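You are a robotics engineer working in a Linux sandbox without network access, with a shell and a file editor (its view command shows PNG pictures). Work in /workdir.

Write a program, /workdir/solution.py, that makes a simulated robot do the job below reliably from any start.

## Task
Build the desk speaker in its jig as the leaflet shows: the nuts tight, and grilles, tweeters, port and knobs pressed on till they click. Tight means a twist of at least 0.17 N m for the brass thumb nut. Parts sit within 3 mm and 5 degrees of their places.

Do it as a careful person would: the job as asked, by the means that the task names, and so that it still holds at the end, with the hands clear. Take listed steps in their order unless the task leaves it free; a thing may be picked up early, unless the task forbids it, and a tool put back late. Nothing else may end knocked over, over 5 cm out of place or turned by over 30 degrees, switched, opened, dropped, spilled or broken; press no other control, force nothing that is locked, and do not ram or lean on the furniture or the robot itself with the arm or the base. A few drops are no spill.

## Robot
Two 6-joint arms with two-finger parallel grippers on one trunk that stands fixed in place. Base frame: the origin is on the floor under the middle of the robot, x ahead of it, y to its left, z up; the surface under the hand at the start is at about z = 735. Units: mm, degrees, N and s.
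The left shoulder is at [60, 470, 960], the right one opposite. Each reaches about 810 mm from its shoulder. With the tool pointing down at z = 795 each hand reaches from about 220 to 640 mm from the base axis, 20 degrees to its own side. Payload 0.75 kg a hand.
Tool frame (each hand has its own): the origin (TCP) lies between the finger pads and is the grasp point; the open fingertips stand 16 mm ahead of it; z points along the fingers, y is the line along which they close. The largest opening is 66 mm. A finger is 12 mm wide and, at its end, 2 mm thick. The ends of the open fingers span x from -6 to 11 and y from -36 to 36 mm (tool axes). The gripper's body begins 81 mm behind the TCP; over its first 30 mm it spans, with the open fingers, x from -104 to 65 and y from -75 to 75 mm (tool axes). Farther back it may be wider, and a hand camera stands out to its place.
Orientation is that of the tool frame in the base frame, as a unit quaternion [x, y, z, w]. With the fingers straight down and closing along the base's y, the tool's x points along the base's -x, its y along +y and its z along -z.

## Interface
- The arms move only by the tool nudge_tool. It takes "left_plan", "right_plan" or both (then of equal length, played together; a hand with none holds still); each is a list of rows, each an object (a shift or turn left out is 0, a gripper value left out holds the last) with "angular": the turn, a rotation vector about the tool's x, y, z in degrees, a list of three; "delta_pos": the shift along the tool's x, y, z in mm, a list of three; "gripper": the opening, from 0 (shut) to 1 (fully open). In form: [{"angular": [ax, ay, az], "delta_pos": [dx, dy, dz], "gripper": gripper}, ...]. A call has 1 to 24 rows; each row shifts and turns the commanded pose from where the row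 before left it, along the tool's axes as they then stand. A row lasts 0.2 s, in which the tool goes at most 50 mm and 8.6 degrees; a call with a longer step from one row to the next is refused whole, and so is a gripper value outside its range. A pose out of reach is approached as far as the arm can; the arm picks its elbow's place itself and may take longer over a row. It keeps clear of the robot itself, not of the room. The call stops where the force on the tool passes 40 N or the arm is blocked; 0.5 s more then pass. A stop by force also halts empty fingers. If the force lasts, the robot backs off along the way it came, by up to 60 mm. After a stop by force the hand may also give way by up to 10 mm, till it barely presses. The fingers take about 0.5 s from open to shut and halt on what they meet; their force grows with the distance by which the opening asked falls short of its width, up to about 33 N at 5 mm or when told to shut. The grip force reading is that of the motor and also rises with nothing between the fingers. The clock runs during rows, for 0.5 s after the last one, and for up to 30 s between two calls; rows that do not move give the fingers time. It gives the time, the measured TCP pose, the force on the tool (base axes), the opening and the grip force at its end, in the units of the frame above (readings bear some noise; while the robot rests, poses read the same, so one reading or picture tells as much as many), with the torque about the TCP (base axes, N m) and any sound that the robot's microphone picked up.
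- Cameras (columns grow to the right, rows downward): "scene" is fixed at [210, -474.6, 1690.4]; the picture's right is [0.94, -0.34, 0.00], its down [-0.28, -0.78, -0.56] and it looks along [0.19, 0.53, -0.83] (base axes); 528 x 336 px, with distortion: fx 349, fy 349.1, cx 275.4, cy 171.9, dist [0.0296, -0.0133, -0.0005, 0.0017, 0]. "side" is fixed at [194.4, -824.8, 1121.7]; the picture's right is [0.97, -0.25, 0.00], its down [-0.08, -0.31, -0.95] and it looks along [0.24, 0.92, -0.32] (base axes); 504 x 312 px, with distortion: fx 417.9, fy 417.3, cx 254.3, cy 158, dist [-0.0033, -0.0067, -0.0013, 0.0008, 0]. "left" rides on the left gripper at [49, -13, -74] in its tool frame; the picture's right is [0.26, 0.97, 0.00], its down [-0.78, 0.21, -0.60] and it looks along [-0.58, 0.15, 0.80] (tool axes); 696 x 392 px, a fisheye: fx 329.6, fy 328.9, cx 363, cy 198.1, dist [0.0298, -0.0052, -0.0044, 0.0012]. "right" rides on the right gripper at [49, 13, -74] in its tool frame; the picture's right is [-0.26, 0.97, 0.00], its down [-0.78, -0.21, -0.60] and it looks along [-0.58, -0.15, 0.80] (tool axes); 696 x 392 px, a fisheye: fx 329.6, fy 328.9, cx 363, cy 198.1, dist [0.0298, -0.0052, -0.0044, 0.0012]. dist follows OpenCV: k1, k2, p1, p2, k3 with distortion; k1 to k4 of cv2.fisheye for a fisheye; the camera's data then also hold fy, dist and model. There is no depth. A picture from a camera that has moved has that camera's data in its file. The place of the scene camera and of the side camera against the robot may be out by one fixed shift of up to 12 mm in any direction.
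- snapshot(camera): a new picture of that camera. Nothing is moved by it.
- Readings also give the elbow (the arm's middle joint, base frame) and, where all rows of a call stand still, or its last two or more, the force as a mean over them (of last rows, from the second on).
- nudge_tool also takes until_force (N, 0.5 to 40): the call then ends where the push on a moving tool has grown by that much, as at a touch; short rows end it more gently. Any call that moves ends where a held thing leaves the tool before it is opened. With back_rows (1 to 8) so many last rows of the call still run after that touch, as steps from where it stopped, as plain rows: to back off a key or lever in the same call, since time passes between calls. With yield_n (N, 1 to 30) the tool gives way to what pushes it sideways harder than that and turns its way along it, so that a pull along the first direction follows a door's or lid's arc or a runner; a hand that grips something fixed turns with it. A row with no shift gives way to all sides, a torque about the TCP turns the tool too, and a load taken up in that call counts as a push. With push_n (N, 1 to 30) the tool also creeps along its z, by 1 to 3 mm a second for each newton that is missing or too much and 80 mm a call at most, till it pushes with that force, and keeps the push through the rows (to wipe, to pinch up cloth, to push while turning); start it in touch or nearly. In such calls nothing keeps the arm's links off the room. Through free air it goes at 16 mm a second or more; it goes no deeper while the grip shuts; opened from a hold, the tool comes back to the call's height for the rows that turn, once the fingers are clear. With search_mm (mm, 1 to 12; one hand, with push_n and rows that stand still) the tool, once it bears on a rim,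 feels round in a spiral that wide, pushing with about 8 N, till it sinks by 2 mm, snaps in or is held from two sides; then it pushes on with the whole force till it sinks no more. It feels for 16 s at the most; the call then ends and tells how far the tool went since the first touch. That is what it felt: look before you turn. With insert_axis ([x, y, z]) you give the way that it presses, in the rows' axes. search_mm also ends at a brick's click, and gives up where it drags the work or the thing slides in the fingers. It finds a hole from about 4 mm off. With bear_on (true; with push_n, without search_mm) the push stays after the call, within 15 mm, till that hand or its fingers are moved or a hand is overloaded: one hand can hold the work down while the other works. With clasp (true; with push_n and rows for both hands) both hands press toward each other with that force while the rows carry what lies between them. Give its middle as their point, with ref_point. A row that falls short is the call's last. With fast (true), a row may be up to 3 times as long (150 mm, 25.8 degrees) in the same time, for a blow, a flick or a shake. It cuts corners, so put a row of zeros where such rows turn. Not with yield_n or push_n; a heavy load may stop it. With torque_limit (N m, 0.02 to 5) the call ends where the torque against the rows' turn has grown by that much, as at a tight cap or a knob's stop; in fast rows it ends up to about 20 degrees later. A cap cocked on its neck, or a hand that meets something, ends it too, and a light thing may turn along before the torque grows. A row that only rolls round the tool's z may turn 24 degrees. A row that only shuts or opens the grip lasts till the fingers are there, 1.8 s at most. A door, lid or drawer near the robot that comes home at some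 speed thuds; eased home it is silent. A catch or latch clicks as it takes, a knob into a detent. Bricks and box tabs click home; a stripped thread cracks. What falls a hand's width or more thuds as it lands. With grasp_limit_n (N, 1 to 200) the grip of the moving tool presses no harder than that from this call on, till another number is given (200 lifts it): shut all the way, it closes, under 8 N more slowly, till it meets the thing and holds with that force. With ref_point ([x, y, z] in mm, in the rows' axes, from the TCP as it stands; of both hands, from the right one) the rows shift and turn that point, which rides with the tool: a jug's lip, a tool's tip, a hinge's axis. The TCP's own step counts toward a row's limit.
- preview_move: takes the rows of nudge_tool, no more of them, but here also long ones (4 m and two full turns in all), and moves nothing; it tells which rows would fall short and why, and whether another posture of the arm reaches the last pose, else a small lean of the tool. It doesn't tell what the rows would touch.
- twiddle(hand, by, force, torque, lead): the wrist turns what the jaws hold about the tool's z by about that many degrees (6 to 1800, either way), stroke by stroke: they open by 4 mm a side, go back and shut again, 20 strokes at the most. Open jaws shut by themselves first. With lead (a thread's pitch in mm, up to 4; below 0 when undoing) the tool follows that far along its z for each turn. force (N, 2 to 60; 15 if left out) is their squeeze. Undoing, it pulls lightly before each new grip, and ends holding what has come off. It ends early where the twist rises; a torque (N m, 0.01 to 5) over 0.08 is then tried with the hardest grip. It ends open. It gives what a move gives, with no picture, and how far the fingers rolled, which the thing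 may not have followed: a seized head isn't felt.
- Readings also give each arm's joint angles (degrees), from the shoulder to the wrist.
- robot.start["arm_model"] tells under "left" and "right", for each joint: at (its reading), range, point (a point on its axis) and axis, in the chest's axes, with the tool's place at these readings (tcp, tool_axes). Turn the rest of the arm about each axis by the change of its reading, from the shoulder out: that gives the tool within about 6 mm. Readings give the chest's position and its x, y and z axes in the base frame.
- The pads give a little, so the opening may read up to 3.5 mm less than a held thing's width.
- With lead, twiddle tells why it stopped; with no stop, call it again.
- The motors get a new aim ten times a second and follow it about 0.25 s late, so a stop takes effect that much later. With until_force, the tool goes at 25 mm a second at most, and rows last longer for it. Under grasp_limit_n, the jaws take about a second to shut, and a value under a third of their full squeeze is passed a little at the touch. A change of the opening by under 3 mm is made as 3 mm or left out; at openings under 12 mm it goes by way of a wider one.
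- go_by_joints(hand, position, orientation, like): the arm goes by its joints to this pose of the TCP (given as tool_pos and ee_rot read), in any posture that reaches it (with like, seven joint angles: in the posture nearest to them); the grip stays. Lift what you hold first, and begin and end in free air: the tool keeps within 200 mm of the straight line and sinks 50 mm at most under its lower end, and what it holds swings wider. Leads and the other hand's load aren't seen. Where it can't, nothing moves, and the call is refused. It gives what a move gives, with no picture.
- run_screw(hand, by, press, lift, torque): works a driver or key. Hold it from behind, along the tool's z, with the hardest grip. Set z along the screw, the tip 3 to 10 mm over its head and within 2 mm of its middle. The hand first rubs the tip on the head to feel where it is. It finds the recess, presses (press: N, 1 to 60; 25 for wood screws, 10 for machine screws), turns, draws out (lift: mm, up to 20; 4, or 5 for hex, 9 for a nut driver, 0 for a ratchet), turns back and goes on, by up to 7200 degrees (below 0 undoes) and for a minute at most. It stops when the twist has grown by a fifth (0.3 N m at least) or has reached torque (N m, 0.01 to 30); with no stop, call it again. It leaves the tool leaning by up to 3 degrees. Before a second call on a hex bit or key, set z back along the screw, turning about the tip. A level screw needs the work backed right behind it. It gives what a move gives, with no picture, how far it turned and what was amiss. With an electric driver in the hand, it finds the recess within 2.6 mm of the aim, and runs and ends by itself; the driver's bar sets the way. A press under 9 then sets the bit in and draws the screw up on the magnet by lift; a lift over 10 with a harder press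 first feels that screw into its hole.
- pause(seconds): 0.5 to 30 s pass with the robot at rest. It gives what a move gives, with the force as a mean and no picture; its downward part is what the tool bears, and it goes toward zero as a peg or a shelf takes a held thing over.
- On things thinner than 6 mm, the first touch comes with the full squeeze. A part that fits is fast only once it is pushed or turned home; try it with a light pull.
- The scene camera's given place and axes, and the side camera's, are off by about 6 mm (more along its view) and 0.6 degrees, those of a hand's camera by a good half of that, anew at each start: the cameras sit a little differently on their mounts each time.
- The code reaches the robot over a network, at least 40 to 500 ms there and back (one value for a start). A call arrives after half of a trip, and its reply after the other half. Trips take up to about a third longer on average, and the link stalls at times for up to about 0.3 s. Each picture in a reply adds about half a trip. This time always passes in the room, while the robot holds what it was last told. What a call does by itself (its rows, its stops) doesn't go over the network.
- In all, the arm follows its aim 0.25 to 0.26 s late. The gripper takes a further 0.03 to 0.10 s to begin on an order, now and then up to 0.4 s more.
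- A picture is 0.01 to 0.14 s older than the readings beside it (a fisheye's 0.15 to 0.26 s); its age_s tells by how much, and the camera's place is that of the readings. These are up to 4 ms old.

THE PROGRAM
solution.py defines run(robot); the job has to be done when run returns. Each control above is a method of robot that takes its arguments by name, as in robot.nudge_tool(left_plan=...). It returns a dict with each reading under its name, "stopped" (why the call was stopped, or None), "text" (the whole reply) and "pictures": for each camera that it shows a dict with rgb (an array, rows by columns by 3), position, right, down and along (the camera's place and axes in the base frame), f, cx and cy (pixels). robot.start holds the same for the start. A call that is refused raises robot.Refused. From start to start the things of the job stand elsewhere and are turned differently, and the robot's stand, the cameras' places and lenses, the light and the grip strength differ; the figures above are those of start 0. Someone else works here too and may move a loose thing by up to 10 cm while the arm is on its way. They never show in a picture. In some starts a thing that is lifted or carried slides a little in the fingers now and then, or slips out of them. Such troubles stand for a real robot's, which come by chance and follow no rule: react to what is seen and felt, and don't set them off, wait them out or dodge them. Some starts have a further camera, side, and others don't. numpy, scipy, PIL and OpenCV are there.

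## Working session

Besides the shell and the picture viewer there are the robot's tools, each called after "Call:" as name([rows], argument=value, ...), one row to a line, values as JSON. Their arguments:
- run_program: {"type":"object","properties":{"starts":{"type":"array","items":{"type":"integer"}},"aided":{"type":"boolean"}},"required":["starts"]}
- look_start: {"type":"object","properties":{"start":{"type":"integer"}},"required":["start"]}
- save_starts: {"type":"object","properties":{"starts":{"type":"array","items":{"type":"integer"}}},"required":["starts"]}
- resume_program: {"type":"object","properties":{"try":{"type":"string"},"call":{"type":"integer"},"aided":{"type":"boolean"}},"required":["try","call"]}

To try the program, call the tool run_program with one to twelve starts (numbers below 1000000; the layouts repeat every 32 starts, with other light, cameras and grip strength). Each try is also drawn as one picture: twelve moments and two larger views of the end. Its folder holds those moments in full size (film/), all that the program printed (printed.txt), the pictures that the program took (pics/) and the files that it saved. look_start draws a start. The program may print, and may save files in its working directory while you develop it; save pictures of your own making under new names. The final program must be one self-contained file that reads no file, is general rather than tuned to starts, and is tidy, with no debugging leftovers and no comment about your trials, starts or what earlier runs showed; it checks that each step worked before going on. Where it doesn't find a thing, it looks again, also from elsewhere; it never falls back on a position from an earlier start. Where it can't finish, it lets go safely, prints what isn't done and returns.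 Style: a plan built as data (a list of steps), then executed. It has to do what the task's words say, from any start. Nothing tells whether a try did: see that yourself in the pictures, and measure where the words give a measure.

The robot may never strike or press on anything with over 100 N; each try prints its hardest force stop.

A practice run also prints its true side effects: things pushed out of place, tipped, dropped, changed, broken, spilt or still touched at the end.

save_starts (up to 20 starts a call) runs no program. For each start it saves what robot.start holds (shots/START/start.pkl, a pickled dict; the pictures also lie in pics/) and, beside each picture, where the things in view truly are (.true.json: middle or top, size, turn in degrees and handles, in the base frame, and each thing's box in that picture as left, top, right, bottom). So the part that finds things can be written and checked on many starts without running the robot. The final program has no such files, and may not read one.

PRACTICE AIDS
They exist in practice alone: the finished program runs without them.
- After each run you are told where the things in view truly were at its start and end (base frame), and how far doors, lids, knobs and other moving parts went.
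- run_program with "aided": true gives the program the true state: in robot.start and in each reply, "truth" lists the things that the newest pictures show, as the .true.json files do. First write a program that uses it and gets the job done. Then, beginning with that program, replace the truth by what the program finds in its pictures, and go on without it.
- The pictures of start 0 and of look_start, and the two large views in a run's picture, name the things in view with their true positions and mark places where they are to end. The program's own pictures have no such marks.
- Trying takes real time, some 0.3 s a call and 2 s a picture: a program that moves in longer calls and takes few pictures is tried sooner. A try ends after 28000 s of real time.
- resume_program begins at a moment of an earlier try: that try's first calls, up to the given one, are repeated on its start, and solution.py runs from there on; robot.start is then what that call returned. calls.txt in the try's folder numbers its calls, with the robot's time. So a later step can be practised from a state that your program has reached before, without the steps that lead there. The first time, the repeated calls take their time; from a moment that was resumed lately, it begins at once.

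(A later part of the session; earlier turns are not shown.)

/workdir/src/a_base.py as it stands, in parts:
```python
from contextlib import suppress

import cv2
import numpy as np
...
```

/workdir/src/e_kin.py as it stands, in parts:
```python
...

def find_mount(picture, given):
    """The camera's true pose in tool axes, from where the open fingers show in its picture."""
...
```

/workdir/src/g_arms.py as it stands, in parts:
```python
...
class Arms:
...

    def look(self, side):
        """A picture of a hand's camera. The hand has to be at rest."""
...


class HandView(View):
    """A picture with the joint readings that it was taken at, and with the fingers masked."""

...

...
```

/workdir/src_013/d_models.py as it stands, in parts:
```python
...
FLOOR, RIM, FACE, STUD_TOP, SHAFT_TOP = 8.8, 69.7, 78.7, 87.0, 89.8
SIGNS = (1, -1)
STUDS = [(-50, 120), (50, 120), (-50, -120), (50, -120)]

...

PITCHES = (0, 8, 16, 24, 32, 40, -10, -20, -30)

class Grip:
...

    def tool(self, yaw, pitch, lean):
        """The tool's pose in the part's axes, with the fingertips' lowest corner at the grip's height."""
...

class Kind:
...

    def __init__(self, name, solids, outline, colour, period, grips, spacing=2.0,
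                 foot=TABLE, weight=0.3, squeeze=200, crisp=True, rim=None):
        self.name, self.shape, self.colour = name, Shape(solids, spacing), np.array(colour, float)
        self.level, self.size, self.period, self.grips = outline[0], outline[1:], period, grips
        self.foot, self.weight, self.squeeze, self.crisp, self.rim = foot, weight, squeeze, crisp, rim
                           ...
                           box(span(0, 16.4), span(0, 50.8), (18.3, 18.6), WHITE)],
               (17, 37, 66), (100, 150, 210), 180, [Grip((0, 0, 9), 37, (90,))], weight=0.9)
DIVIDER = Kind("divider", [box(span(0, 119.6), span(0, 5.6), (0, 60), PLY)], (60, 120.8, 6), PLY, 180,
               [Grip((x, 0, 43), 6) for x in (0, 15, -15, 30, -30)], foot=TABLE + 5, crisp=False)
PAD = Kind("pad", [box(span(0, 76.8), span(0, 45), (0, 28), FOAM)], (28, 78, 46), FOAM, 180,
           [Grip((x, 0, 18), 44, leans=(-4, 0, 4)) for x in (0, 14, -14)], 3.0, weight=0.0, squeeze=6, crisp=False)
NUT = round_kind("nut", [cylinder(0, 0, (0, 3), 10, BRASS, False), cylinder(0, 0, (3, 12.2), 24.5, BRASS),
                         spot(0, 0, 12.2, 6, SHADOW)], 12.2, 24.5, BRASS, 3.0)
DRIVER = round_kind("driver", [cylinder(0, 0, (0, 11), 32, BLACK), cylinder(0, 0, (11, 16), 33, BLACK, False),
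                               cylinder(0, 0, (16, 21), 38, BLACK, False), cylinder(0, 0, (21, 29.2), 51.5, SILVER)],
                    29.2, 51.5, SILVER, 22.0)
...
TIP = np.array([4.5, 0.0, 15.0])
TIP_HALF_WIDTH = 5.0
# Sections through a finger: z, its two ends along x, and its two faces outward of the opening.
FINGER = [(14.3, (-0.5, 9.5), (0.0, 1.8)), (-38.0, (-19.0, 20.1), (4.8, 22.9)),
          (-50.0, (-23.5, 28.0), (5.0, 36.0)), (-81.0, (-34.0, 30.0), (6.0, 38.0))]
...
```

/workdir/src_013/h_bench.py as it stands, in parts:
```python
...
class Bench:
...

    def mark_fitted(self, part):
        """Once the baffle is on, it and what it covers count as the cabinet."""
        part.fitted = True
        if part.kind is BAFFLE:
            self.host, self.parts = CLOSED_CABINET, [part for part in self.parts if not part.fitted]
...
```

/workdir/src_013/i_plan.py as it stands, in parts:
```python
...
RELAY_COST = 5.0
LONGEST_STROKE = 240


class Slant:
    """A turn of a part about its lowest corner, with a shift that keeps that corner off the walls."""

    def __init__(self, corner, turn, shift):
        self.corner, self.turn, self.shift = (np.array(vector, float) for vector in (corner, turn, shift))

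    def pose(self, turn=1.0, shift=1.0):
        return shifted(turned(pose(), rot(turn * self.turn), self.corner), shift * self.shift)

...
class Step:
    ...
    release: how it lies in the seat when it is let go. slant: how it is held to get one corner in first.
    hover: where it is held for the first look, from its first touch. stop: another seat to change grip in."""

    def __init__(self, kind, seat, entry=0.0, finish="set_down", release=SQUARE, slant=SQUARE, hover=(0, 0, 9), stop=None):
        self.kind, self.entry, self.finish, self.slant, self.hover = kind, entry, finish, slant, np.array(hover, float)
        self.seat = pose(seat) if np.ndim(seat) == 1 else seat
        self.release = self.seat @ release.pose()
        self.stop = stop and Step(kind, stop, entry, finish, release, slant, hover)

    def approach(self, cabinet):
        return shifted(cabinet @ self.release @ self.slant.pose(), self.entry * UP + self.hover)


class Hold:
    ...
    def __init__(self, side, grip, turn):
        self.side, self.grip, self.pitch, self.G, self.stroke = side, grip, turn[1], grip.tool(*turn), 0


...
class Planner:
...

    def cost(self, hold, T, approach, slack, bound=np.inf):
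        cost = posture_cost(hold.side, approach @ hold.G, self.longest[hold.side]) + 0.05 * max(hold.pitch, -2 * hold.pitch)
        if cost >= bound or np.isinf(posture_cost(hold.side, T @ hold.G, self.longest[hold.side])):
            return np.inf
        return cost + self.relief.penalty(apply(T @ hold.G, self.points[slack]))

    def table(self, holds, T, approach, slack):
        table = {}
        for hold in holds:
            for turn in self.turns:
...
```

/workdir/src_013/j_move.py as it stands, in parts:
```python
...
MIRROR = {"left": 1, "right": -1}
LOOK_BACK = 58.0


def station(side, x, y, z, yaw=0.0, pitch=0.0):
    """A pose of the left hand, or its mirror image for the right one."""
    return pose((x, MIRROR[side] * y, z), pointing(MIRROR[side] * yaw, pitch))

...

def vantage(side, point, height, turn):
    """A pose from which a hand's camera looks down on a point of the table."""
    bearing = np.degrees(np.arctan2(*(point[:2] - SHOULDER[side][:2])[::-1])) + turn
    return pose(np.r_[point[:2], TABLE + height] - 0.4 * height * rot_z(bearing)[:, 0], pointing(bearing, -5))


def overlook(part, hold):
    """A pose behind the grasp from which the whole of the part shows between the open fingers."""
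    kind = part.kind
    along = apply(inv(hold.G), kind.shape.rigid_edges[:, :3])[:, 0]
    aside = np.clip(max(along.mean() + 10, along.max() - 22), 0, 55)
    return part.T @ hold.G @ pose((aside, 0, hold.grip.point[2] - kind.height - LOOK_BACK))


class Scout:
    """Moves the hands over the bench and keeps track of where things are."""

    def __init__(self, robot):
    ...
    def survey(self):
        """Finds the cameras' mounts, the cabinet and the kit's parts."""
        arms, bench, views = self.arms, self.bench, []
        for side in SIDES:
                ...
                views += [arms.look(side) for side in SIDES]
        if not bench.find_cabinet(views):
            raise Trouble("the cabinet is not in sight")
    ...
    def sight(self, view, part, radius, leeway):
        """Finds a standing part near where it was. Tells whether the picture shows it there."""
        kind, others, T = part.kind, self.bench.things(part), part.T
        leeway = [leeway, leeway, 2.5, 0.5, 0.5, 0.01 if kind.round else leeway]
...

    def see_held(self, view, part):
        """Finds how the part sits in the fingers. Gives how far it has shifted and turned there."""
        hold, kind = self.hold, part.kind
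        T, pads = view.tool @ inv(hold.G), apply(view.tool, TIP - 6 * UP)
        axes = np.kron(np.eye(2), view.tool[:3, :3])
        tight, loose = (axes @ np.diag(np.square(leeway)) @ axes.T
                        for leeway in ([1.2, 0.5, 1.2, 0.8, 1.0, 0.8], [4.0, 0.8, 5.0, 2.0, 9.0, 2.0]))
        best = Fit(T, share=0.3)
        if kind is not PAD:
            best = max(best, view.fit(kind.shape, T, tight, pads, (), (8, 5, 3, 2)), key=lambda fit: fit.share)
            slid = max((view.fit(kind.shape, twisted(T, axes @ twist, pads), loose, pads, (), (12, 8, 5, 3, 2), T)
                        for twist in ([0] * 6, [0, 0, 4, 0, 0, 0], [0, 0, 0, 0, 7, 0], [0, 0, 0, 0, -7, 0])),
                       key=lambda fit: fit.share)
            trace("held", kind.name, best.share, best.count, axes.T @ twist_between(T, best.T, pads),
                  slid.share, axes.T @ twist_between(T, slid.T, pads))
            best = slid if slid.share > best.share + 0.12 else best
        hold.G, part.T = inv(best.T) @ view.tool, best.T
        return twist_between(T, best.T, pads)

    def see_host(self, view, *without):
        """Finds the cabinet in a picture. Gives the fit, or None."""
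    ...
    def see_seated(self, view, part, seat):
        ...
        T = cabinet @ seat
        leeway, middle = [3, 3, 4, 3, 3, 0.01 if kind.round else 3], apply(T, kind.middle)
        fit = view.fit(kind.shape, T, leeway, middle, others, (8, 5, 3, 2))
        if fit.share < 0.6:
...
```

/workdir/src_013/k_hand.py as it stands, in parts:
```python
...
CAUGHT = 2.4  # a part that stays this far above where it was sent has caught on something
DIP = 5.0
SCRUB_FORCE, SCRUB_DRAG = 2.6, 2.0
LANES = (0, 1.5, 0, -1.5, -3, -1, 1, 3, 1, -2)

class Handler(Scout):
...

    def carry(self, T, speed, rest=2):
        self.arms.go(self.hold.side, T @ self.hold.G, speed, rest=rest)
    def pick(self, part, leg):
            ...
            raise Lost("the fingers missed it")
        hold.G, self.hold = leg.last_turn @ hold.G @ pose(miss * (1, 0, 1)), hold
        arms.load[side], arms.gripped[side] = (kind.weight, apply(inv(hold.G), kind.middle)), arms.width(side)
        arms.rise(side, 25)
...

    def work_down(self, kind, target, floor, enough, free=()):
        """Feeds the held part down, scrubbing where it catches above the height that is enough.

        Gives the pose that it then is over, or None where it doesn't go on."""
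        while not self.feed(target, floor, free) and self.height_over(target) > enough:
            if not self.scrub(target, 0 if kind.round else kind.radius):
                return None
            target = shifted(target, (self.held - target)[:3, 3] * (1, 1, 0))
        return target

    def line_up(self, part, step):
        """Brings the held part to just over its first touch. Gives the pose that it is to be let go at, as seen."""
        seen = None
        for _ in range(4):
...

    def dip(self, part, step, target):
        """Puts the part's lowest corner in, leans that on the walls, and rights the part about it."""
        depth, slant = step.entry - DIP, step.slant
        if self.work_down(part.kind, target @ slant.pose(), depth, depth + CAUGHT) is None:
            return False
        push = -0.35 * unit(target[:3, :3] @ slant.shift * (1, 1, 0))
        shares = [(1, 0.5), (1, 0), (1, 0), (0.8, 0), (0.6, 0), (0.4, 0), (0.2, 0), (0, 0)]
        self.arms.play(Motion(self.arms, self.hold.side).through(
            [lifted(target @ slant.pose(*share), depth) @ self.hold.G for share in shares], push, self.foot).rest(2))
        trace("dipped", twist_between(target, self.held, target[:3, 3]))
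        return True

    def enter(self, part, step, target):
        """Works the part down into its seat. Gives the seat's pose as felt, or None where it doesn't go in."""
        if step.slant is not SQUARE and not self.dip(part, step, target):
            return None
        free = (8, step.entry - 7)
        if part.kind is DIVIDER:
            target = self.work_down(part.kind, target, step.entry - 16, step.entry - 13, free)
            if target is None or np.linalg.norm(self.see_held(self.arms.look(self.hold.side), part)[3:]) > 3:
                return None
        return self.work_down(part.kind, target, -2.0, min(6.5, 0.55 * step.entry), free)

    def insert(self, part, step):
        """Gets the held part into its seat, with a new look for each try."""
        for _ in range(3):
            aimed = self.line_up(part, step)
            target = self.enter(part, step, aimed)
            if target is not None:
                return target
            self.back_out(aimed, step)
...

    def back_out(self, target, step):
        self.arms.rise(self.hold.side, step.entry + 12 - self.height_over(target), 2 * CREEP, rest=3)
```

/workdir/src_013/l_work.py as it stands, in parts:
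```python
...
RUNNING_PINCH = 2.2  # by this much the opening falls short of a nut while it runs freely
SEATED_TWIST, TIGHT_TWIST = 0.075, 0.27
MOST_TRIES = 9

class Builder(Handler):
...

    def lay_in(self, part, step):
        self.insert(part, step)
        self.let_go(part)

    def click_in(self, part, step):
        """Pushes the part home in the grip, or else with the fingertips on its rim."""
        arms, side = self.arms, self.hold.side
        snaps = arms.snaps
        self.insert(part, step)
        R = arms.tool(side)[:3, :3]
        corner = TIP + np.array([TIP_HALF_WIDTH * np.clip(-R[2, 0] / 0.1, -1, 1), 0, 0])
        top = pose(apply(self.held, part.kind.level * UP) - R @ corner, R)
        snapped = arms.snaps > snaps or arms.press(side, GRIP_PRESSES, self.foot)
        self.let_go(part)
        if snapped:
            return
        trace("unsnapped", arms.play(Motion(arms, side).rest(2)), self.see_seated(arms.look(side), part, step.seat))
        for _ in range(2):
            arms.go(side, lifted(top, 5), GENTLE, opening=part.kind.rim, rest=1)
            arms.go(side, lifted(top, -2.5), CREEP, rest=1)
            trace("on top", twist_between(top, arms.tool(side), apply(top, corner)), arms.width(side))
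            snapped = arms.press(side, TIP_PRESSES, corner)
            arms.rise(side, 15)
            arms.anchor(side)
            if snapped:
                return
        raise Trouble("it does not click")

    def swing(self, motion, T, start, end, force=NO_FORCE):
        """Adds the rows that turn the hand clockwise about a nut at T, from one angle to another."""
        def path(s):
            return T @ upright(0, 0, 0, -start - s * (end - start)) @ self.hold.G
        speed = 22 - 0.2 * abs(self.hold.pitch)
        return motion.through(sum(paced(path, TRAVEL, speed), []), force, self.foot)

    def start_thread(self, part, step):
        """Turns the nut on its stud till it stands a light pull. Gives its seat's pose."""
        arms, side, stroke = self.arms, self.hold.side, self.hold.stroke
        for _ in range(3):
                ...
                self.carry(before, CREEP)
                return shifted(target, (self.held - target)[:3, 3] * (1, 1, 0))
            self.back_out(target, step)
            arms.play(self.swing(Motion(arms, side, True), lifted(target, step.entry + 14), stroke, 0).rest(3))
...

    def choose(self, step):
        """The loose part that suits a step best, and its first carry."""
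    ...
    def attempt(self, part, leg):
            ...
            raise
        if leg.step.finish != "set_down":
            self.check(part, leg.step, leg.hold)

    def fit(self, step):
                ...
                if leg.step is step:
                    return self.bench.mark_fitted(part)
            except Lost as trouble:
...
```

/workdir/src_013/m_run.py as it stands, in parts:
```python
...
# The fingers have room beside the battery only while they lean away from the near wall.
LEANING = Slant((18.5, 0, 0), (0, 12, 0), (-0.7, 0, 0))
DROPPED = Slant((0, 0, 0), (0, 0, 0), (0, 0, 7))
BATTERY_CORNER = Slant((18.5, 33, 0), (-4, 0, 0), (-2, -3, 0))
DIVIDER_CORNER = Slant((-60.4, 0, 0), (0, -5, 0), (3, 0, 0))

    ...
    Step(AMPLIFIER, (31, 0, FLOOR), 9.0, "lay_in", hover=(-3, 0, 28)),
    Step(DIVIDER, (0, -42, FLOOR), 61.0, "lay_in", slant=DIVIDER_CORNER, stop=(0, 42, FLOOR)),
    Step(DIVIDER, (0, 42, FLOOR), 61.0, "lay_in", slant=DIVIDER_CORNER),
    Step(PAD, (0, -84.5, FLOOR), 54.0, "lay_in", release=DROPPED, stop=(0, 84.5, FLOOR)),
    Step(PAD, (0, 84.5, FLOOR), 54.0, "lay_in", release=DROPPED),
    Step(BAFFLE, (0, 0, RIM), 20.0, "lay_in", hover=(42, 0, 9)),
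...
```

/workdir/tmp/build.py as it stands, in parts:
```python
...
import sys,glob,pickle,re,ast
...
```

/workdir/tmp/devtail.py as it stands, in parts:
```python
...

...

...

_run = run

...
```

View /workdir/tmp/a.png

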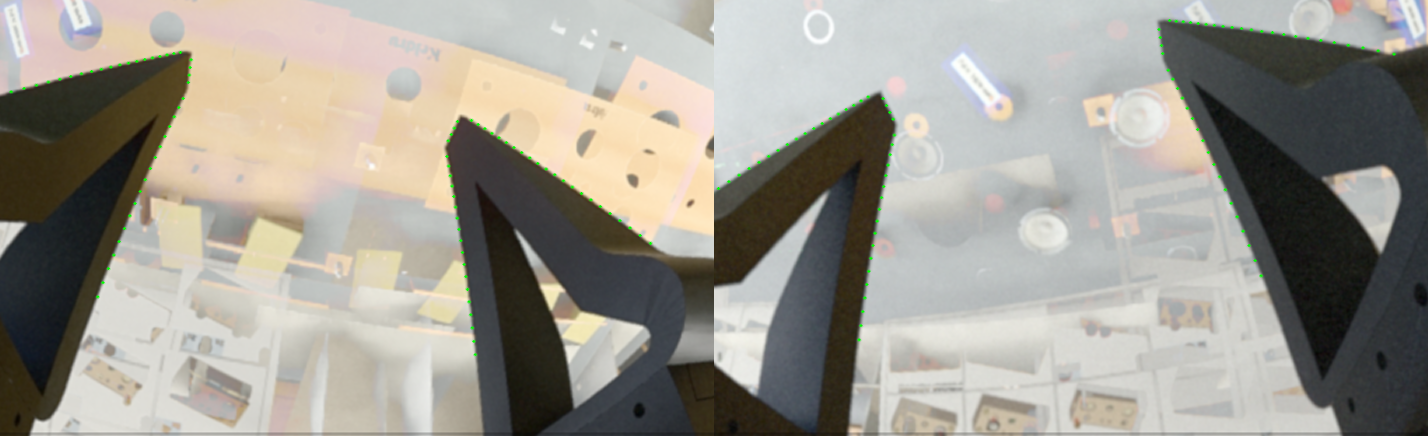

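```bash
cd /workdir; cat > tmp/ed.py <<'EOF'
def sub(f,a,b):
    f='/workdir/src/'+f+'.py'; s=open(f).read(); assert s.count(a)==1,(f,a,s.count(a)); open(f,'w').write(s.replace(a,b))
def block(f,a,b,new):
    f='/workdir/src/'+f+'.py'; s=open(f).read(); assert s.count(a)==1,(f,a,s.count(a)); i=s.index(a); j=s.index(b,i+1) if b else len(s); open(f,'w').write(s[:i]+new+s[j:])
EOF
python - <<'EOF'
exec(open('/workdir/tmp/ed.py').read())
block('e_kin','def find_mount(',None,'''def find_mount(pictures, given):
    """The camera's true pose in tool axes, from where the open fingers stay dark in its pictures."""
    view = View(dict(pictures[0], rgb=np.max([picture["rgb"] for picture in pictures], 0)), given)
    fingers, best = FingerOutline(FULL_OPENING), Fit(pose())
    for start in sorted(product(range(-12, 13, 3), repeat=3), key=np.linalg.norm)[:400]:
        fit = view.fit(fingers, pose(start), [3.5, 3.5, 3.5, 0.25, 0.25, 0.25], view.eye, (), (12, 8, 5, 3, 2), pose())
        best = max(best, fit, key=lambda fit: fit.share)
        if best.share > 0.97:
            break
    trace("mount", best.share, twist_between(given, inv(best.T) @ given, TIP))
    return inv(best.T) @ given
''')
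sub('a_base','from contextlib import suppress\n','from contextlib import suppress\nfrom itertools import product\n')
block('g_arms','    def look(self, side):','class HandView','''    def snapshot(self, side):
        """A picture of a hand's camera. The hand has to be at rest."""
        try:
            return self.robot.snapshot(camera=side)["pictures"][side]
        except self.robot.Refused as refusal:
            raise Trouble(f"no picture: {refusal}") from refusal

    def look(self, side, picture=None):
        return HandView(self.calibration, side, picture or self.snapshot(side), self.given[side], self.width(side))


''')
block('j_move','        arms, bench, views = self.arms, self.bench, []','        if not bench.find_cabinet','''        arms, bench, pictures = self.arms, self.bench, {side: [] for side in SIDES}
        for side in SIDES:
            arms.anchor(side)
        for left, right, wanted in ((290, 290, True), (480, 100, True), (290, 290, False), (100, 480, True)):
            arms.go_both({"left": station("left", 350, left, 1035, 0, -14),
                          "right": station("right", 350, right, 1035, 0, -14)}, rest=3)
            for side in SIDES * wanted:
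                pictures[side].append(arms.snapshot(side))
        for side in SIDES:
            self.calibration.mount[side] = find_mount([arms.robot.start["pictures"][side], *pictures[side]], arms.given[side])
        views = [arms.look(side, picture) for side in SIDES for picture in pictures[side]]
''')
# models
block('d_models','PITCHES = ','    def tool(self, yaw','''OUTWARD_PITCHES = (0, 8, 16, 24, 32, 40)
PITCHES = OUTWARD_PITCHES + (-10, -20, -30)


class Grip:
    """Where the fingertips go on a part, how the hand may be turned there, and what counts against it."""

    def __init__(self, point, width, yaws=(0,), leans=(0,), pitches=PITCHES, cost=0.0):
        self.point, self.width, self.cost = np.array(point, float), width, cost
        self.turns = list(product(yaws, pitches, leans))

''')
block('d_models','    def __init__(self, name, solids, outline','        self.level, self.size','''    def __init__(self, name, solids, outline, colour, period, grips, spacing=2.0,
                 foot=TABLE, weight=0.3, squeeze=200, crisp=True, plain=False, rim=None):
        self.name, self.shape, self.colour = name, Shape(solids, spacing, plain), np.array(colour, float)
''')
block('d_models','               (17, 37, 66), (100','NUT = ','''               (17, 37, 66), (100, 150, 210), 180,
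               [Grip((0, y, z), 37, (90,), pitches=PITCHES + (20, 28), cost=0.03 * abs(y) + 0.2 * (z - 9))
                for y in (0, 10, -10, 20, -20, 26, -26) for z in (9, 12)], weight=0.9)
# Held off its middle, a divider's near end shows to the camera.
DIVIDER = Kind("divider", [box(span(0, 119.6), span(0, 5.6), (0, 60), PLY)], (60, 120.8, 6), PLY, 180,
               [Grip((-30, 0, 43), 6, pitches=OUTWARD_PITCHES)], foot=TABLE + 5, crisp=False, plain=True)
PAD = Kind("pad", pad_solids(46), (28, 78, 46), FOAM, 180,
           [Grip((x, 0, 18), 44, leans=(-4, 0, 4)) for x in (0, 14, -14)], 3.0, weight=0.0, squeeze=6, crisp=False)
''')
sub('d_models','OUTWARD_PITCHES = (0,','''def pad_solids(width):
    return [box(span(0, 76.8), span(0, width - 1), (0, 28), FOAM)]


OUTWARD_PITCHES = (0,''')
sub('d_models','TIP_HALF_WIDTH = 5.0\n','TIP_HALF_WIDTH = 5.0\nPINCH = TIP - 6 * UP\n')
sub('d_models','SIGNS = (1, -1)\n','END_WALL = 135.5\nSIGNS = (1, -1)\n')
# planner
block('i_plan','class Slant:','    def pose(self','''class Slant:
    """A turn of a part about its lowest corner, with a shift that keeps that corner off the walls till it is so deep."""

    def __init__(self, corner, turn, shift, depth=0.0):
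        self.corner, self.turn, self.shift = (np.array(vector, float) for vector in (corner, turn, shift))
        self.depth = depth

''')
block('i_plan','    hover: where it is held','    def approach','''    hover: where it is held for the first look, from its first touch. stop: another seat to change grip in.
    slack: how far aside of the seat it may show at the end."""

    def __init__(self, kind, seat, entry=0.0, finish="set_down", release=SQUARE, slant=SQUARE, hover=(0, 0, 9),
                 stop=None, slack=4.5):
        self.kind, self.entry, self.finish, self.slant, self.slack = kind, entry, finish, slant, slack
        self.seat, self.hover = pose(seat) if np.ndim(seat) == 1 else seat, np.array(hover, float)
        self.release = self.seat @ release.pose()
        self.stop = stop and Step(kind, stop, entry, finish, release, slant, hover)

''')
sub('i_plan','''        self.side, self.grip, self.pitch, self.G, self.stroke = side, grip, turn[1], grip.tool(*turn), 0
''','''        self.side, self.grip, self.pitch, self.stroke = side, grip, turn[1], 0
        self.G = self.planned = grip.tool(*turn)
''')
block('i_plan','    def cost(self, hold, T','    def table(','''    def cost(self, hold, T, approach, slack, bound=np.inf):
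        side, grasp = hold.side, T @ hold.G
        cost = posture_cost(side, approach @ hold.G, self.longest[side])
        cost += hold.grip.cost + 0.05 * max(hold.pitch, -2 * hold.pitch)
        if cost >= bound or any(np.isinf(posture_cost(side, U, self.longest[side])) for U in (grasp, grasp @ BACKED_OFF)):
            return np.inf
        return cost + self.relief.penalty(apply(grasp, self.points[slack]))

''')
sub('i_plan','LONGEST_STROKE = 240\n','LONGEST_STROKE = 240\nBACKED_OFF = pose((15, 0, -70))\n')
# looking
block('j_move','def vantage(','class Scout','''def vantage(side, point, height, turn):
    """A pose from which a hand's camera looks down on a point of the table, clear of the robot's body."""
    bearing = np.degrees(np.arctan2(*(point[:2] - SHOULDER[side][:2])[::-1])) + turn
    x, y = point[:2] - 0.4 * height * rot_z(bearing)[:2, 0]
    return pose((max(x, TRUNK_FRONT + 100), y, TABLE + height), pointing(bearing, -5))


def overlook(part, hold):
    """A pose behind the grasp from which the whole of the part shows between the open fingers, a divider's face too."""
    kind = part.kind
    along = apply(inv(hold.G), kind.shape.rigid_edges[:, :3])[:, 0]
    back = np.clip(max(along.mean() + 10, along.max() - 22), 0, 55)
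    aside = -40 * MIRROR[hold.side] * (kind is DIVIDER)
    return part.T @ hold.G @ pose((back, aside, hold.grip.point[2] - kind.height - LOOK_BACK))


''')
sub('j_move','kind, others, T = part.kind, self.bench.things(part), part.T','kind, others, T = part.kind, self.bench.things(part) + self.bench.fixtures, part.T')
block('j_move','    def see_held(','    def see_host(','''    def see_held(self, view, part):
        """Finds how the part sits in the fingers."""
        hold, kind = self.hold, part.kind
        shape = Shape(pad_solids(self.arms.width(hold.side))) if kind is PAD else kind.shape
        T, pads = view.tool @ inv(hold.G), apply(view.tool, PINCH)
        axes = np.kron(np.eye(2), view.tool[:3, :3])
        tight, loose = (axes @ np.diag(np.square(leeway)) @ axes.T for leeway in GRIP_LEEWAYS[kind.crisp])
        best = max(Fit(T, share=0.3), view.fit(shape, T, tight, pads, (), (8, 5, 3, 2)), key=lambda fit: fit.share)
        slid = max((view.fit(shape, twisted(T, axes @ twist, pads), loose, pads, (), (12, 8, 5, 3, 2), T) for twist in SLIDES),
                   key=lambda fit: fit.share)
        trace("held", kind.name, best.share, best.count, axes.T @ twist_between(T, best.T, pads),
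              slid.share, axes.T @ twist_between(T, slid.T, pads))
        best = slid if slid.share > best.share + 0.12 else best
        trace_fit("held", view, [(shape, best.T)])
        hold.G, part.T = inv(best.T) @ view.tool, best.T

''')
sub('j_move','LOOK_BACK = 58.0\n','''LOOK_BACK = 58.0
# How a part may sit otherwise in the grip, as twists in tool axes: as it was taken and after a slide, by its crispness.
GRIP_LEEWAYS = {True: ([1.2, 0.5, 1.2, 0.8, 1.0, 0.8], [4.0, 0.8, 5.0, 2.0, 9.0, 2.0]),
                False: ([3.0, 0.5, 1.2, 0.4, 1.0, 0.4], [4.0, 0.6, 4.0, 0.4, 9.0, 0.4])}
SLIDES = [(0, 0, 0, 0, 0, 0), (0, 0, 4, 0, 0, 0), (4, 0, 0, 0, 0, 0), (-4, 0, 0, 0, 0, 0), (0, 0, 0, 0, 7, 0), (0, 0, 0, 0, -7, 0)]
''')
sub('j_move','''        leeway, middle = [3, 3, 4, 3, 3, 0.01 if kind.round else 3], apply(T, kind.middle)
''','''        middle = apply(T, kind.middle)
        leeway = [1, 0.5, 6, 0.4, 3, 0.4] if kind is DIVIDER else [3, 3, 4, 3, 3, 0.01 if kind.round else 3]
''')
# handling
sub('k_hand','DIP = 5.0\n','')
sub('k_hand','''        hold.G, self.hold = leg.last_turn @ hold.G @ pose(miss * (1, 0, 1)), hold
''','''        self.hold, hold.planned = hold, leg.last_turn @ hold.G
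        hold.G = hold.planned @ pose(miss * (1, 0, 1))
''')
sub('k_hand','''    def carry(self, T''','''    def felt(self, target):
        """The target, shifted level to under the held part."""
        return shifted(target, (self.held - target)[:3, 3] * (1, 1, 0))

    def carry(self, T''')
block('k_hand','    def work_down(','    def line_up(','''    def work_down(self, kind, target, floor, enough, free=()):
        """Feeds the held part down, scrubbing where it catches above the height that is enough.

        Gives the pose that it then is over, or None where it doesn't go on."""
        for _ in range(6):
            if self.feed(target, floor, free) or self.height_over(target) <= enough:
                return target
            if not self.scrub(target, 0 if kind.round else kind.radius, () if kind is DIVIDER else LANES):
                break
            target = self.felt(target)
        return None

''')
block('k_hand','    def dip(','    def back_out(','''    def dip(self, part, step, target):
        """Puts the part's lowest corner in, brings that up to the walls, and rights the part about it.

        Gives the seat's pose as felt, or None where the corner doesn't go in."""
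        slant, depth = step.slant, step.entry - step.slant.depth
        if slant is SQUARE:
            return target
        if self.work_down(part.kind, target @ slant.pose(), depth, depth + CAUGHT) is None:
            return None
        off_wall = unit(target[:3, :3] @ slant.shift)
        aside = np.cross(UP, off_wall)
        target = shifted(target, apply(self.held - target @ slant.pose(), slant.corner) @ aside * aside)
        trace("corner in", twist_between(target @ slant.pose(), self.held, apply(target, slant.corner) + depth * UP))
        poses = [lifted(target @ slant.pose(*shares), depth) @ self.hold.G for shares in RIGHTING]
        self.arms.play(Motion(self.arms, self.hold.side).through(poses, -WALL_FORCE * off_wall, self.foot).rest(2))
        trace("dipped", twist_between(target, self.held, target[:3, 3] + depth * UP))
        return self.felt(target)

    def insert(self, part, step):
        """Works the held part down into its seat, with a new look for each try."""
        for _ in range(3):
            aimed = self.line_up(part, step)
            target = self.dip(part, step, aimed)
            if target is not None and self.work_down(
                    part.kind, target, -2.0, min(6.5, 0.55 * step.entry), (8, step.entry - 7)) is not None:
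                return
            self.back_out(aimed, step)
        raise Trouble("it does not go in")

''')
sub('k_hand','LANES = (0,','''WALL_FORCE = 0.35
# The shares of a slant's turn and shift, row by row, while a part is righted against the wall.
RIGHTING = [(1, 0.5), (1, 0), (1, -0.2), (0.85, -0.2), (0.7, -0.3), (0.55, -0.4), (0.4, -0.5), (0.2, -0.5), (0, -0.5)]
LANES = (0,''')
sub('k_hand','''self.arms.rise(self.hold.side, step.entry + 12 - self.height_over(target), 2 * CREEP, rest=3)
''','''self.arms.rise(self.hold.side, step.entry + 12 - self.height_over(target), 2 * CREEP, rest=3)

    def square(self, part):
        """Levels a divider in the grip, by pressing its edge on the cabinet's end wall."""
        hold, side = self.hold, self.hold.side
        hold.G = turned(hold.G, hold.planned[:3, :3] @ hold.G[:3, :3].T, apply(hold.G, PINCH))
        wall = self.bench.cabinet @ pose((0, MIRROR[side] * END_WALL, RIM))
        self.travel(side, lifted(wall, 14) @ hold.G, part)
        self.feed(wall, -2.0, (4, 30))
        self.arms.press(side, (9,), PINCH)
        trace("squared", twist_between(wall, self.held, wall[:3, 3]))
        self.arms.rise(side, 20)
''')
# work
sub('l_work','''SEATED_TWIST, TIGHT_TWIST = 0.075, 0.27
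''','''THREAD_LEAD = 0.85
BEARING_TWIST, TIGHT_TWIST = 0.1, 0.25
SLOT_DEPTH = 18.0  # a divider gets this deep only with both ends in their slots
SLOT_AIMS = (0, 1.5, -1.5, 3, -3)
''')
block('l_work','    def lay_in(','    def click_in(','''    def lay_in(self, part, step):
        self.insert(part, step)
        self.leave(part, step)

    def slide_in(self, part, step):
        """Gets a divider into its slots, the near end first. The aim of the end that catches is varied."""
        catches = [0, 0]
        for _ in range(MOST_TRIES):
            near, far = (SLOT_AIMS[count % len(SLOT_AIMS)] for count in catches)
            aimed = self.line_up(part, step) @ turned(
                pose((0, near, 0)), rot_z(np.degrees(far / part.kind.size[0])), step.slant.corner)
            target = self.dip(part, step, aimed)
            if target is not None:
                self.feed(target, -2.0, (8, step.entry - 24))
                if self.height_over(target) < step.entry - SLOT_DEPTH:
                    trace("slide from", self.height_over(target))
                    return self.leave(part, step)
            catches[target is not None] += 1
            trace("catches", catches)
            self.back_out(aimed, step)
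            self.square(part)
            self.travel(self.hold.side, step.approach(self.bench.cabinet) @ self.hold.G, part)
        raise Trouble("it does not go in")

    def leave(self, part, step):
        """Lets the part go, and looks whether it sits in its seat."""
        hold = self.hold
        self.let_go(part)
        part.T, hold.G = self.bench.cabinet @ step.seat, hold.planned
        self.travel(hold.side, overlook(part, hold), opening=FULL_OPENING)
        twist = self.see_seated(self.arms.look(hold.side), part, step.seat)
        if twist is None:
            raise Lost("it is not in its seat")
        aside, turn, tilt = (np.linalg.norm(twist[axes]) for axes in ([0, 1], [3, 4, 5], [3, 4]))
        if aside > step.slack or abs(twist[2]) > 3.7 or turn > 5 or np.radians(tilt) * part.kind.radius > 5:
            raise Trouble("it sits askew")

''')
sub('l_work','''                return shifted(target, (self.held - target)[:3, 3] * (1, 1, 0))
''','''                return self.felt(target)
''')
block('l_work','    def tighten(','    def choose(','''    def tighten(self, T, idle):
        """Turns the nut on by small steps in the hardest grip, as long as it may be bearing.

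        idle: the twist that the wrist reads on a free nut. Gives the angle, and the twist beyond that."""
        arms, side = self.arms, self.hold.side
        arms.play(Motion(arms, side).grip(0))
        angle, twist = 0.0, 0.0
        while twist < TIGHT_TWIST and angle < (self.hold.stroke if twist > BEARING_TWIST else min(50, self.hold.stroke)):
            angle += 4 if twist > BEARING_TWIST else 10
            arms.play(Motion(arms, side).to(T @ upright(0, 0, 0, -angle) @ self.hold.G).rest(1))
            twist = arms.twist(side) - idle
            trace("tighten", angle, twist, twist_between(T, self.held, T[:3, 3]), arms.width(side))
        return angle, twist

    def screw_on(self, part, step):
        """Runs the nut down stroke by stroke in a light grip. Near the end each stroke begins by tightening."""
        arms, hold, side, stroke = self.arms, self.hold, self.hold.side, self.hold.stroke
        seat, angle, idle = self.start_thread(part, step), stroke, []
        height, hold.G = self.height_over(seat), hold.planned
        arms.unload(side)
        for count in range(5000 // stroke):
            self.regrip(lifted(seat, height), angle)
            if count % (450 // stroke) == 0:
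                seen = self.see_seated(arms.look(side), part, lifted(step.seat, height))
                height = np.clip(height + (0 if seen is None else 0.7 * seen[2]), 0, step.entry)
            T, angle, twist = lifted(seat, height), 0, 0
            if len(idle) > 2 and (height < 2 or count * stroke > 2600):
                angle, twist = self.tighten(T, np.median(idle))
            if twist >= TIGHT_TWIST:
                return self.let_go(part)
            if angle < stroke:
                motion = Motion(arms, side, True).grip(hold.grip.width - RUNNING_PINCH)
                arms.play(self.swing(motion, T, angle, stroke).rest(2))
                angle, idle = stroke, idle + [arms.twist(side)]
                trace("stroke", height, arms.twist(side), twist_between(seat, self.held, seat[:3, 3]), arms.width(side))
            height = max(0, height - THREAD_LEAD * stroke / 360)
        self.let_go(part)
        raise Trouble("it does not get tight")

''')
sub('l_work','''        if leg.step.finish != "set_down":
            self.check(part, leg.step, leg.hold)
''','')
sub('l_work','return self.bench.mark_fitted(part)','return self.bench.mark_fitted(part, step.seat)')
sub('h_bench','''    def mark_fitted(self, part):''','''    def mark_fitted(self, part, seat):''')
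sub('h_bench','''        part.fitted = True
''','''        part.fitted, part.T = True, self.cabinet @ seat
''')
sub('m_run','(0, 12, 0), (-0.7','(0, 15, 0), (-0.7')
sub('m_run','(-2, -3, 0))','(-2, -3, 0), 5)')
sub('m_run','(0, -5, 0), (3, 0, 0))','(0, -8, 0), (2.5, 0, 0), 11)')
s=open('/workdir/src/m_run.py').read()
s=s.replace('61.0, "lay_in"','61.0, "slide_in"').replace('release=DROPPED','release=DROPPED, slack=2.3').replace('hover=(42, 0, 9)','hover=(42, 0, 9), slack=8')
open('/workdir/src/m_run.py','w').write(s)
EOF
python - <<'EOF'
import re
s=open('/workdir/tmp/devtail.py').read()
a=s.index('def _variant_shaft');b=s.index('_run = run')
s=s[:a]+'''def _variant_deep():
    DIVIDER.grips = [Grip((-30, 0, 30), 6, pitches=OUTWARD_PITCHES)]


def _variant_pivot():
    own = Builder.slide_in

    def slide_in(self, part, step):
        hold, side = self.hold, self.hold.side
        wall = self.bench.cabinet @ pose((0, MIRROR[side] * END_WALL, RIM)) @ turned(pose(), rot_y(10), np.array([60.4, 0, 0]))
        self.travel(side, lifted(wall, 14) @ hold.G, part)
        self.see_held(self.arms.look(side), part)
        for h in np.arange(4, -13, -2.0):
            self.carry(lifted(wall, h), CREEP)
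            trace("pivot test", h, self.height_over(wall) - h)
        self.arms.rise(side, 25, rest=3)
        self.see_held(self.arms.look(side), part)
        self.square(part)
        self.travel(side, step.approach(self.bench.cabinet) @ hold.G, part)
        own(self, part, step)
        _variant_deep()
    Builder.slide_in = slide_in


def _variant_short():
    global MOST_TRIES
    MOST_TRIES = 4
    _STATE["limit"] = 800


'''+s[b:]
open('/workdir/tmp/devtail.py','w').write(s)
s=open('/workdir/tmp/mock.py').read()
s=s.replace("find_mount(st['pictures'][h],s.given[h])[0]","find_mount([st['pictures'][h]],s.given[h])")
s=s.replace("if stretch(h,s.cmd[h])>597 or abs(c[5])>175","if stretch(h,s.cmd[h])>604.5 or abs(c[5])>175 or c[4]<17 or abs(c[3])>140")
s=s.replace("[0.02,0.02,0.1,0.3]","[0.02,0.02,0.02,0.1,0.3]")
open('/workdir/tmp/mock.py','w').write(s)
EOF
grep -n "def apply" -A2 src/a_base.py; python tmp/build.py && (time python tmp/mock.py 5 2>&1 | tail -30; cp /tmp/mock/trace.txt /tmp/t5.txt; grep -E "LEG|MOCK|TROUBLE|LOST" /tmp/t5.txt | cut -c1-170 | head -70)
```

```text
52:def apply(T, points):
53-    return np.asarray(points, float) @ T[:3, :3].T + T[:3, 3]
54-
the battery could not be fitted
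the amplifier is out of reach
the pad could not be fitted
the nut could not be fitted
robot 2032 s, real 252 s, 1118 calls
battery [-21.49   6.23   0.7 ] 179.9 0.0
divider [ -4.37 -45.07   8.8 ] -0.0 0.0
pad [  4.12 -85.47   8.8 ] -0.3 0.0
divider [-3.62 39.19  8.8 ] -0.0 0.0
pad [ 0.8  82.85  8.8 ] -0.0 0.0
baffle [ 0.49 -0.06 69.7 ] -0.1 0.0
driver [-17.1   77.64  57.7 ] -138.2 0.0
driver [-17.06 -77.69  57.7 ] 37.0 0.0
nut [-49.46 118.3   78.7 ] -145.7 0.0
nut [ -49.8  -120.79   78.7 ] 143.0 0.0
nut [ 51.16 118.26  78.7 ] -104.2 0.0
grille [-17.    77.56  78.7 ] -5.2 0.0
grille [-16.68 -77.48  78.7 ] -85.9 0.0
tweeter [ 38.85 -77.91  68.2 ] 114.9 0.0
tweeter [38.95 77.49 68.2 ] 60.0 0.0
port [-25.51   0.73  43.3 ] -75.0 0.0
knob [ 40.06 -15.88  79.7 ] -15.0 0.0
knob [39.64 16.33 79.7 ] -30.0 0.0
18 35s LEG battery 47.01 set_down left 0 0 [395.1 128.0 735.0] -33.09 [340.1 120.0 735.0] -120.00
32 63s LEG battery 41.54 lay_in left -30 0 [340.5 119.7 735.0] 60.00 [504.1 30.0 743.1] 94.07
55 104s TROUBLE battery it sits askew
55 104s LEG battery 94.89 set_down left 16 0 [508.7 31.3 735.8] -90.12 [340.1 200.0 735.0] -150.00
71 134s LEG battery 41.29 lay_in left -30 0 [340.3 199.8 735.0] 30.02 [504.1 30.0 743.1] 94.07
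93 175s TROUBLE battery it sits askew
93 175s LEG divider 4.67 slide_in left 32 0 [597.8 285.2 740.0] -89.97 [530.1 -12.0 743.1] 0.03
128 240s LEG divider 4.68 slide_in left 16 0 [641.8 285.2 740.0] -89.97 [530.1 72.0 743.1] 0.03
160 297s LEG pad 14.63 set_down left 0 0 [602.8 394.7 735.0] 10.99 [340.1 100.0 735.0] -150.00
175 327s LEG pad 9.00 lay_in right 16 0 [340.3 99.8 735.0] 29.43 [530.1 -54.5 743.1] -0.53
207 384s TROUBLE pad it sits askew
207 384s LEG pad 15.10 set_down left 0 0 [611.9 474.1 735.0] 9.23 [340.1 100.0 735.0] -150.00
225 419s LEG pad 9.48 lay_in right 16 0 [340.3 99.9 735.0] 29.48 [530.1 -54.5 743.1] -0.53
257 476s TROUBLE pad it sits askew
257 476s LEG pad 41.54 set_down right 16 0 [534.0 -55.4 743.4] -0.84 [340.1 100.0 735.0] 89.44
274 504s LEG pad 2.36 lay_in left 0 0 [340.3 100.1 735.0] -90.02 [530.0 114.5 743.1] 0.03
302 556s LEG baffle 9.35 lay_in left 24 0 [459.9 358.0 755.0] -89.96 [530.1 30.0 804.0] -89.97
329 601s LEG nut 4.60 screw_on left 8 225 [429.0 62.1 735.0] -0.00 [480.0 150.0 813.0] 75.03
349 635s MOCK reach 559.14 [-36.8 47.1 56.5 -0.41 81.4 -179.4]
351 642s MOCK reach 561.68 [-36.2 45.4 55.3 -1.82 83.4 177.8]
362 667s MOCK reach 558.65 [-36.8 47.0 56.8 -0.37 81.3 -179.6]
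364 674s MOCK reach 561.36 [-36.3 45.3 55.4 -1.77 83.4 177.6]
375 699s MOCK reach 558.60 [-36.9 47.0 56.8 -0.39 81.3 -179.6]
377 706s MOCK reach 561.24 [-36.3 45.3 55.5 -1.79 83.3 177.6]
391 737s TROUBLE nut its thread does not catch
391 737s LEG nut 4.39 screw_on left 8 225 [428.7 62.2 734.9] 0.01 [480.0 150.0 813.0] 75.03
410 767s MOCK reach 559.37 [-36.8 47.2 56.4 -0.43 82.0 -179.5]
412 774s MOCK reach 562.08 [-36.2 45.6 55.1 -1.85 84.0 177.7]
440 839s LEG nut 11.93 screw_on left 8 60 [422.3 8.53 735.0] 0.00 [580.0 150.0 813.0] 0.03
580 1044s LEG nut 3.33 screw_on right 0 240 [577.5 -215.9 735.0] 30.00 [480.1 -90.0 813.0] 165.03
621 1123s LEG nut 10.28 screw_on right 32 105 [511.5 -270.0 735.0] -45.00 [580.1 -90.0 813.0] 90.03
683 1250s TROUBLE nut its thread does not catch
683 1250s LEG nut 10.30 screw_on right 32 105 [510.9 -270.3 734.9] 89.98 [580.1 -90.0 813.0] 90.03
741 1366s TROUBLE nut its thread does not catch
741 1366s LEG nut 10.30 screw_on right 32 105 [510.7 -270.0 735.0] 90.00 [580.1 -90.0 813.0] 90.03
799 1479s TROUBLE nut its thread does not catch
799 1479s LEG nut 10.31 screw_on right 32 105 [510.7 -270.0 735.0] 90.00 [580.1 -90.0 813.0] 90.03
857 1590s TROUBLE nut its thread does not catch
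857 1590s LEG driver 3.24 lay_in left 24 0 [417.3 -79.9 735.0] -30.00 [512.0 108.0 792.0] -74.97
883 1634s LEG driver 2.06 lay_in right 16 0 [484.4 -206.2 735.0] 90.00 [512.1 -48.0 792.0] 45.03
909 1678s LEG grille 8.59 set_down right 0 0 [394.2 -161.0 735.0] 45.00 [365.1 -100.0 735.0] 60.00
922 1697s LEG grille 3.58 click_in left 24 0 [365.1 -99.9 735.0] -30.01 [512.0 108.0 813.0] -74.97
953 1749s LEG grille 2.26 click_in right 16 0 [604.7 -392.1 735.0] -45.00 [512.1 -48.0 813.0] 45.03
973 1784s LEG port 4.63 click_in right 32 0 [357.5 -338.9 735.0] 105.00 [504.1 30.0 777.6] 30.03
1008 1841s LEG tweeter 7.22 set_down right 0 0 [505.3 -367.2 735.0] 15.00 [340.1 -100.0 735.0] 60.00
1026 1870s LEG tweeter 2.22 click_in left 16 0 [340.3 -99.6 735.0] -45.06 [568.0 108.0 802.5] -29.97
1049 1911s LEG tweeter 3.97 click_in right 24 0 [454.5 -334.1 735.0] -60.00 [568.1 -48.0 802.5] 30.03
1071 1950s LEG knob 7.29 click_in right 40 0 [549.2 -381.8 735.0] 75.00 [569.1 46.0 814.0] 45.03
1093 1987s LEG knob 6.65 click_in right 40 0 [471.1 -436.9 735.0] 75.00 [569.1 14.0 814.0] 60.03
real	4m16.320s
user	6m13.793s
sys	0m17.837s
```

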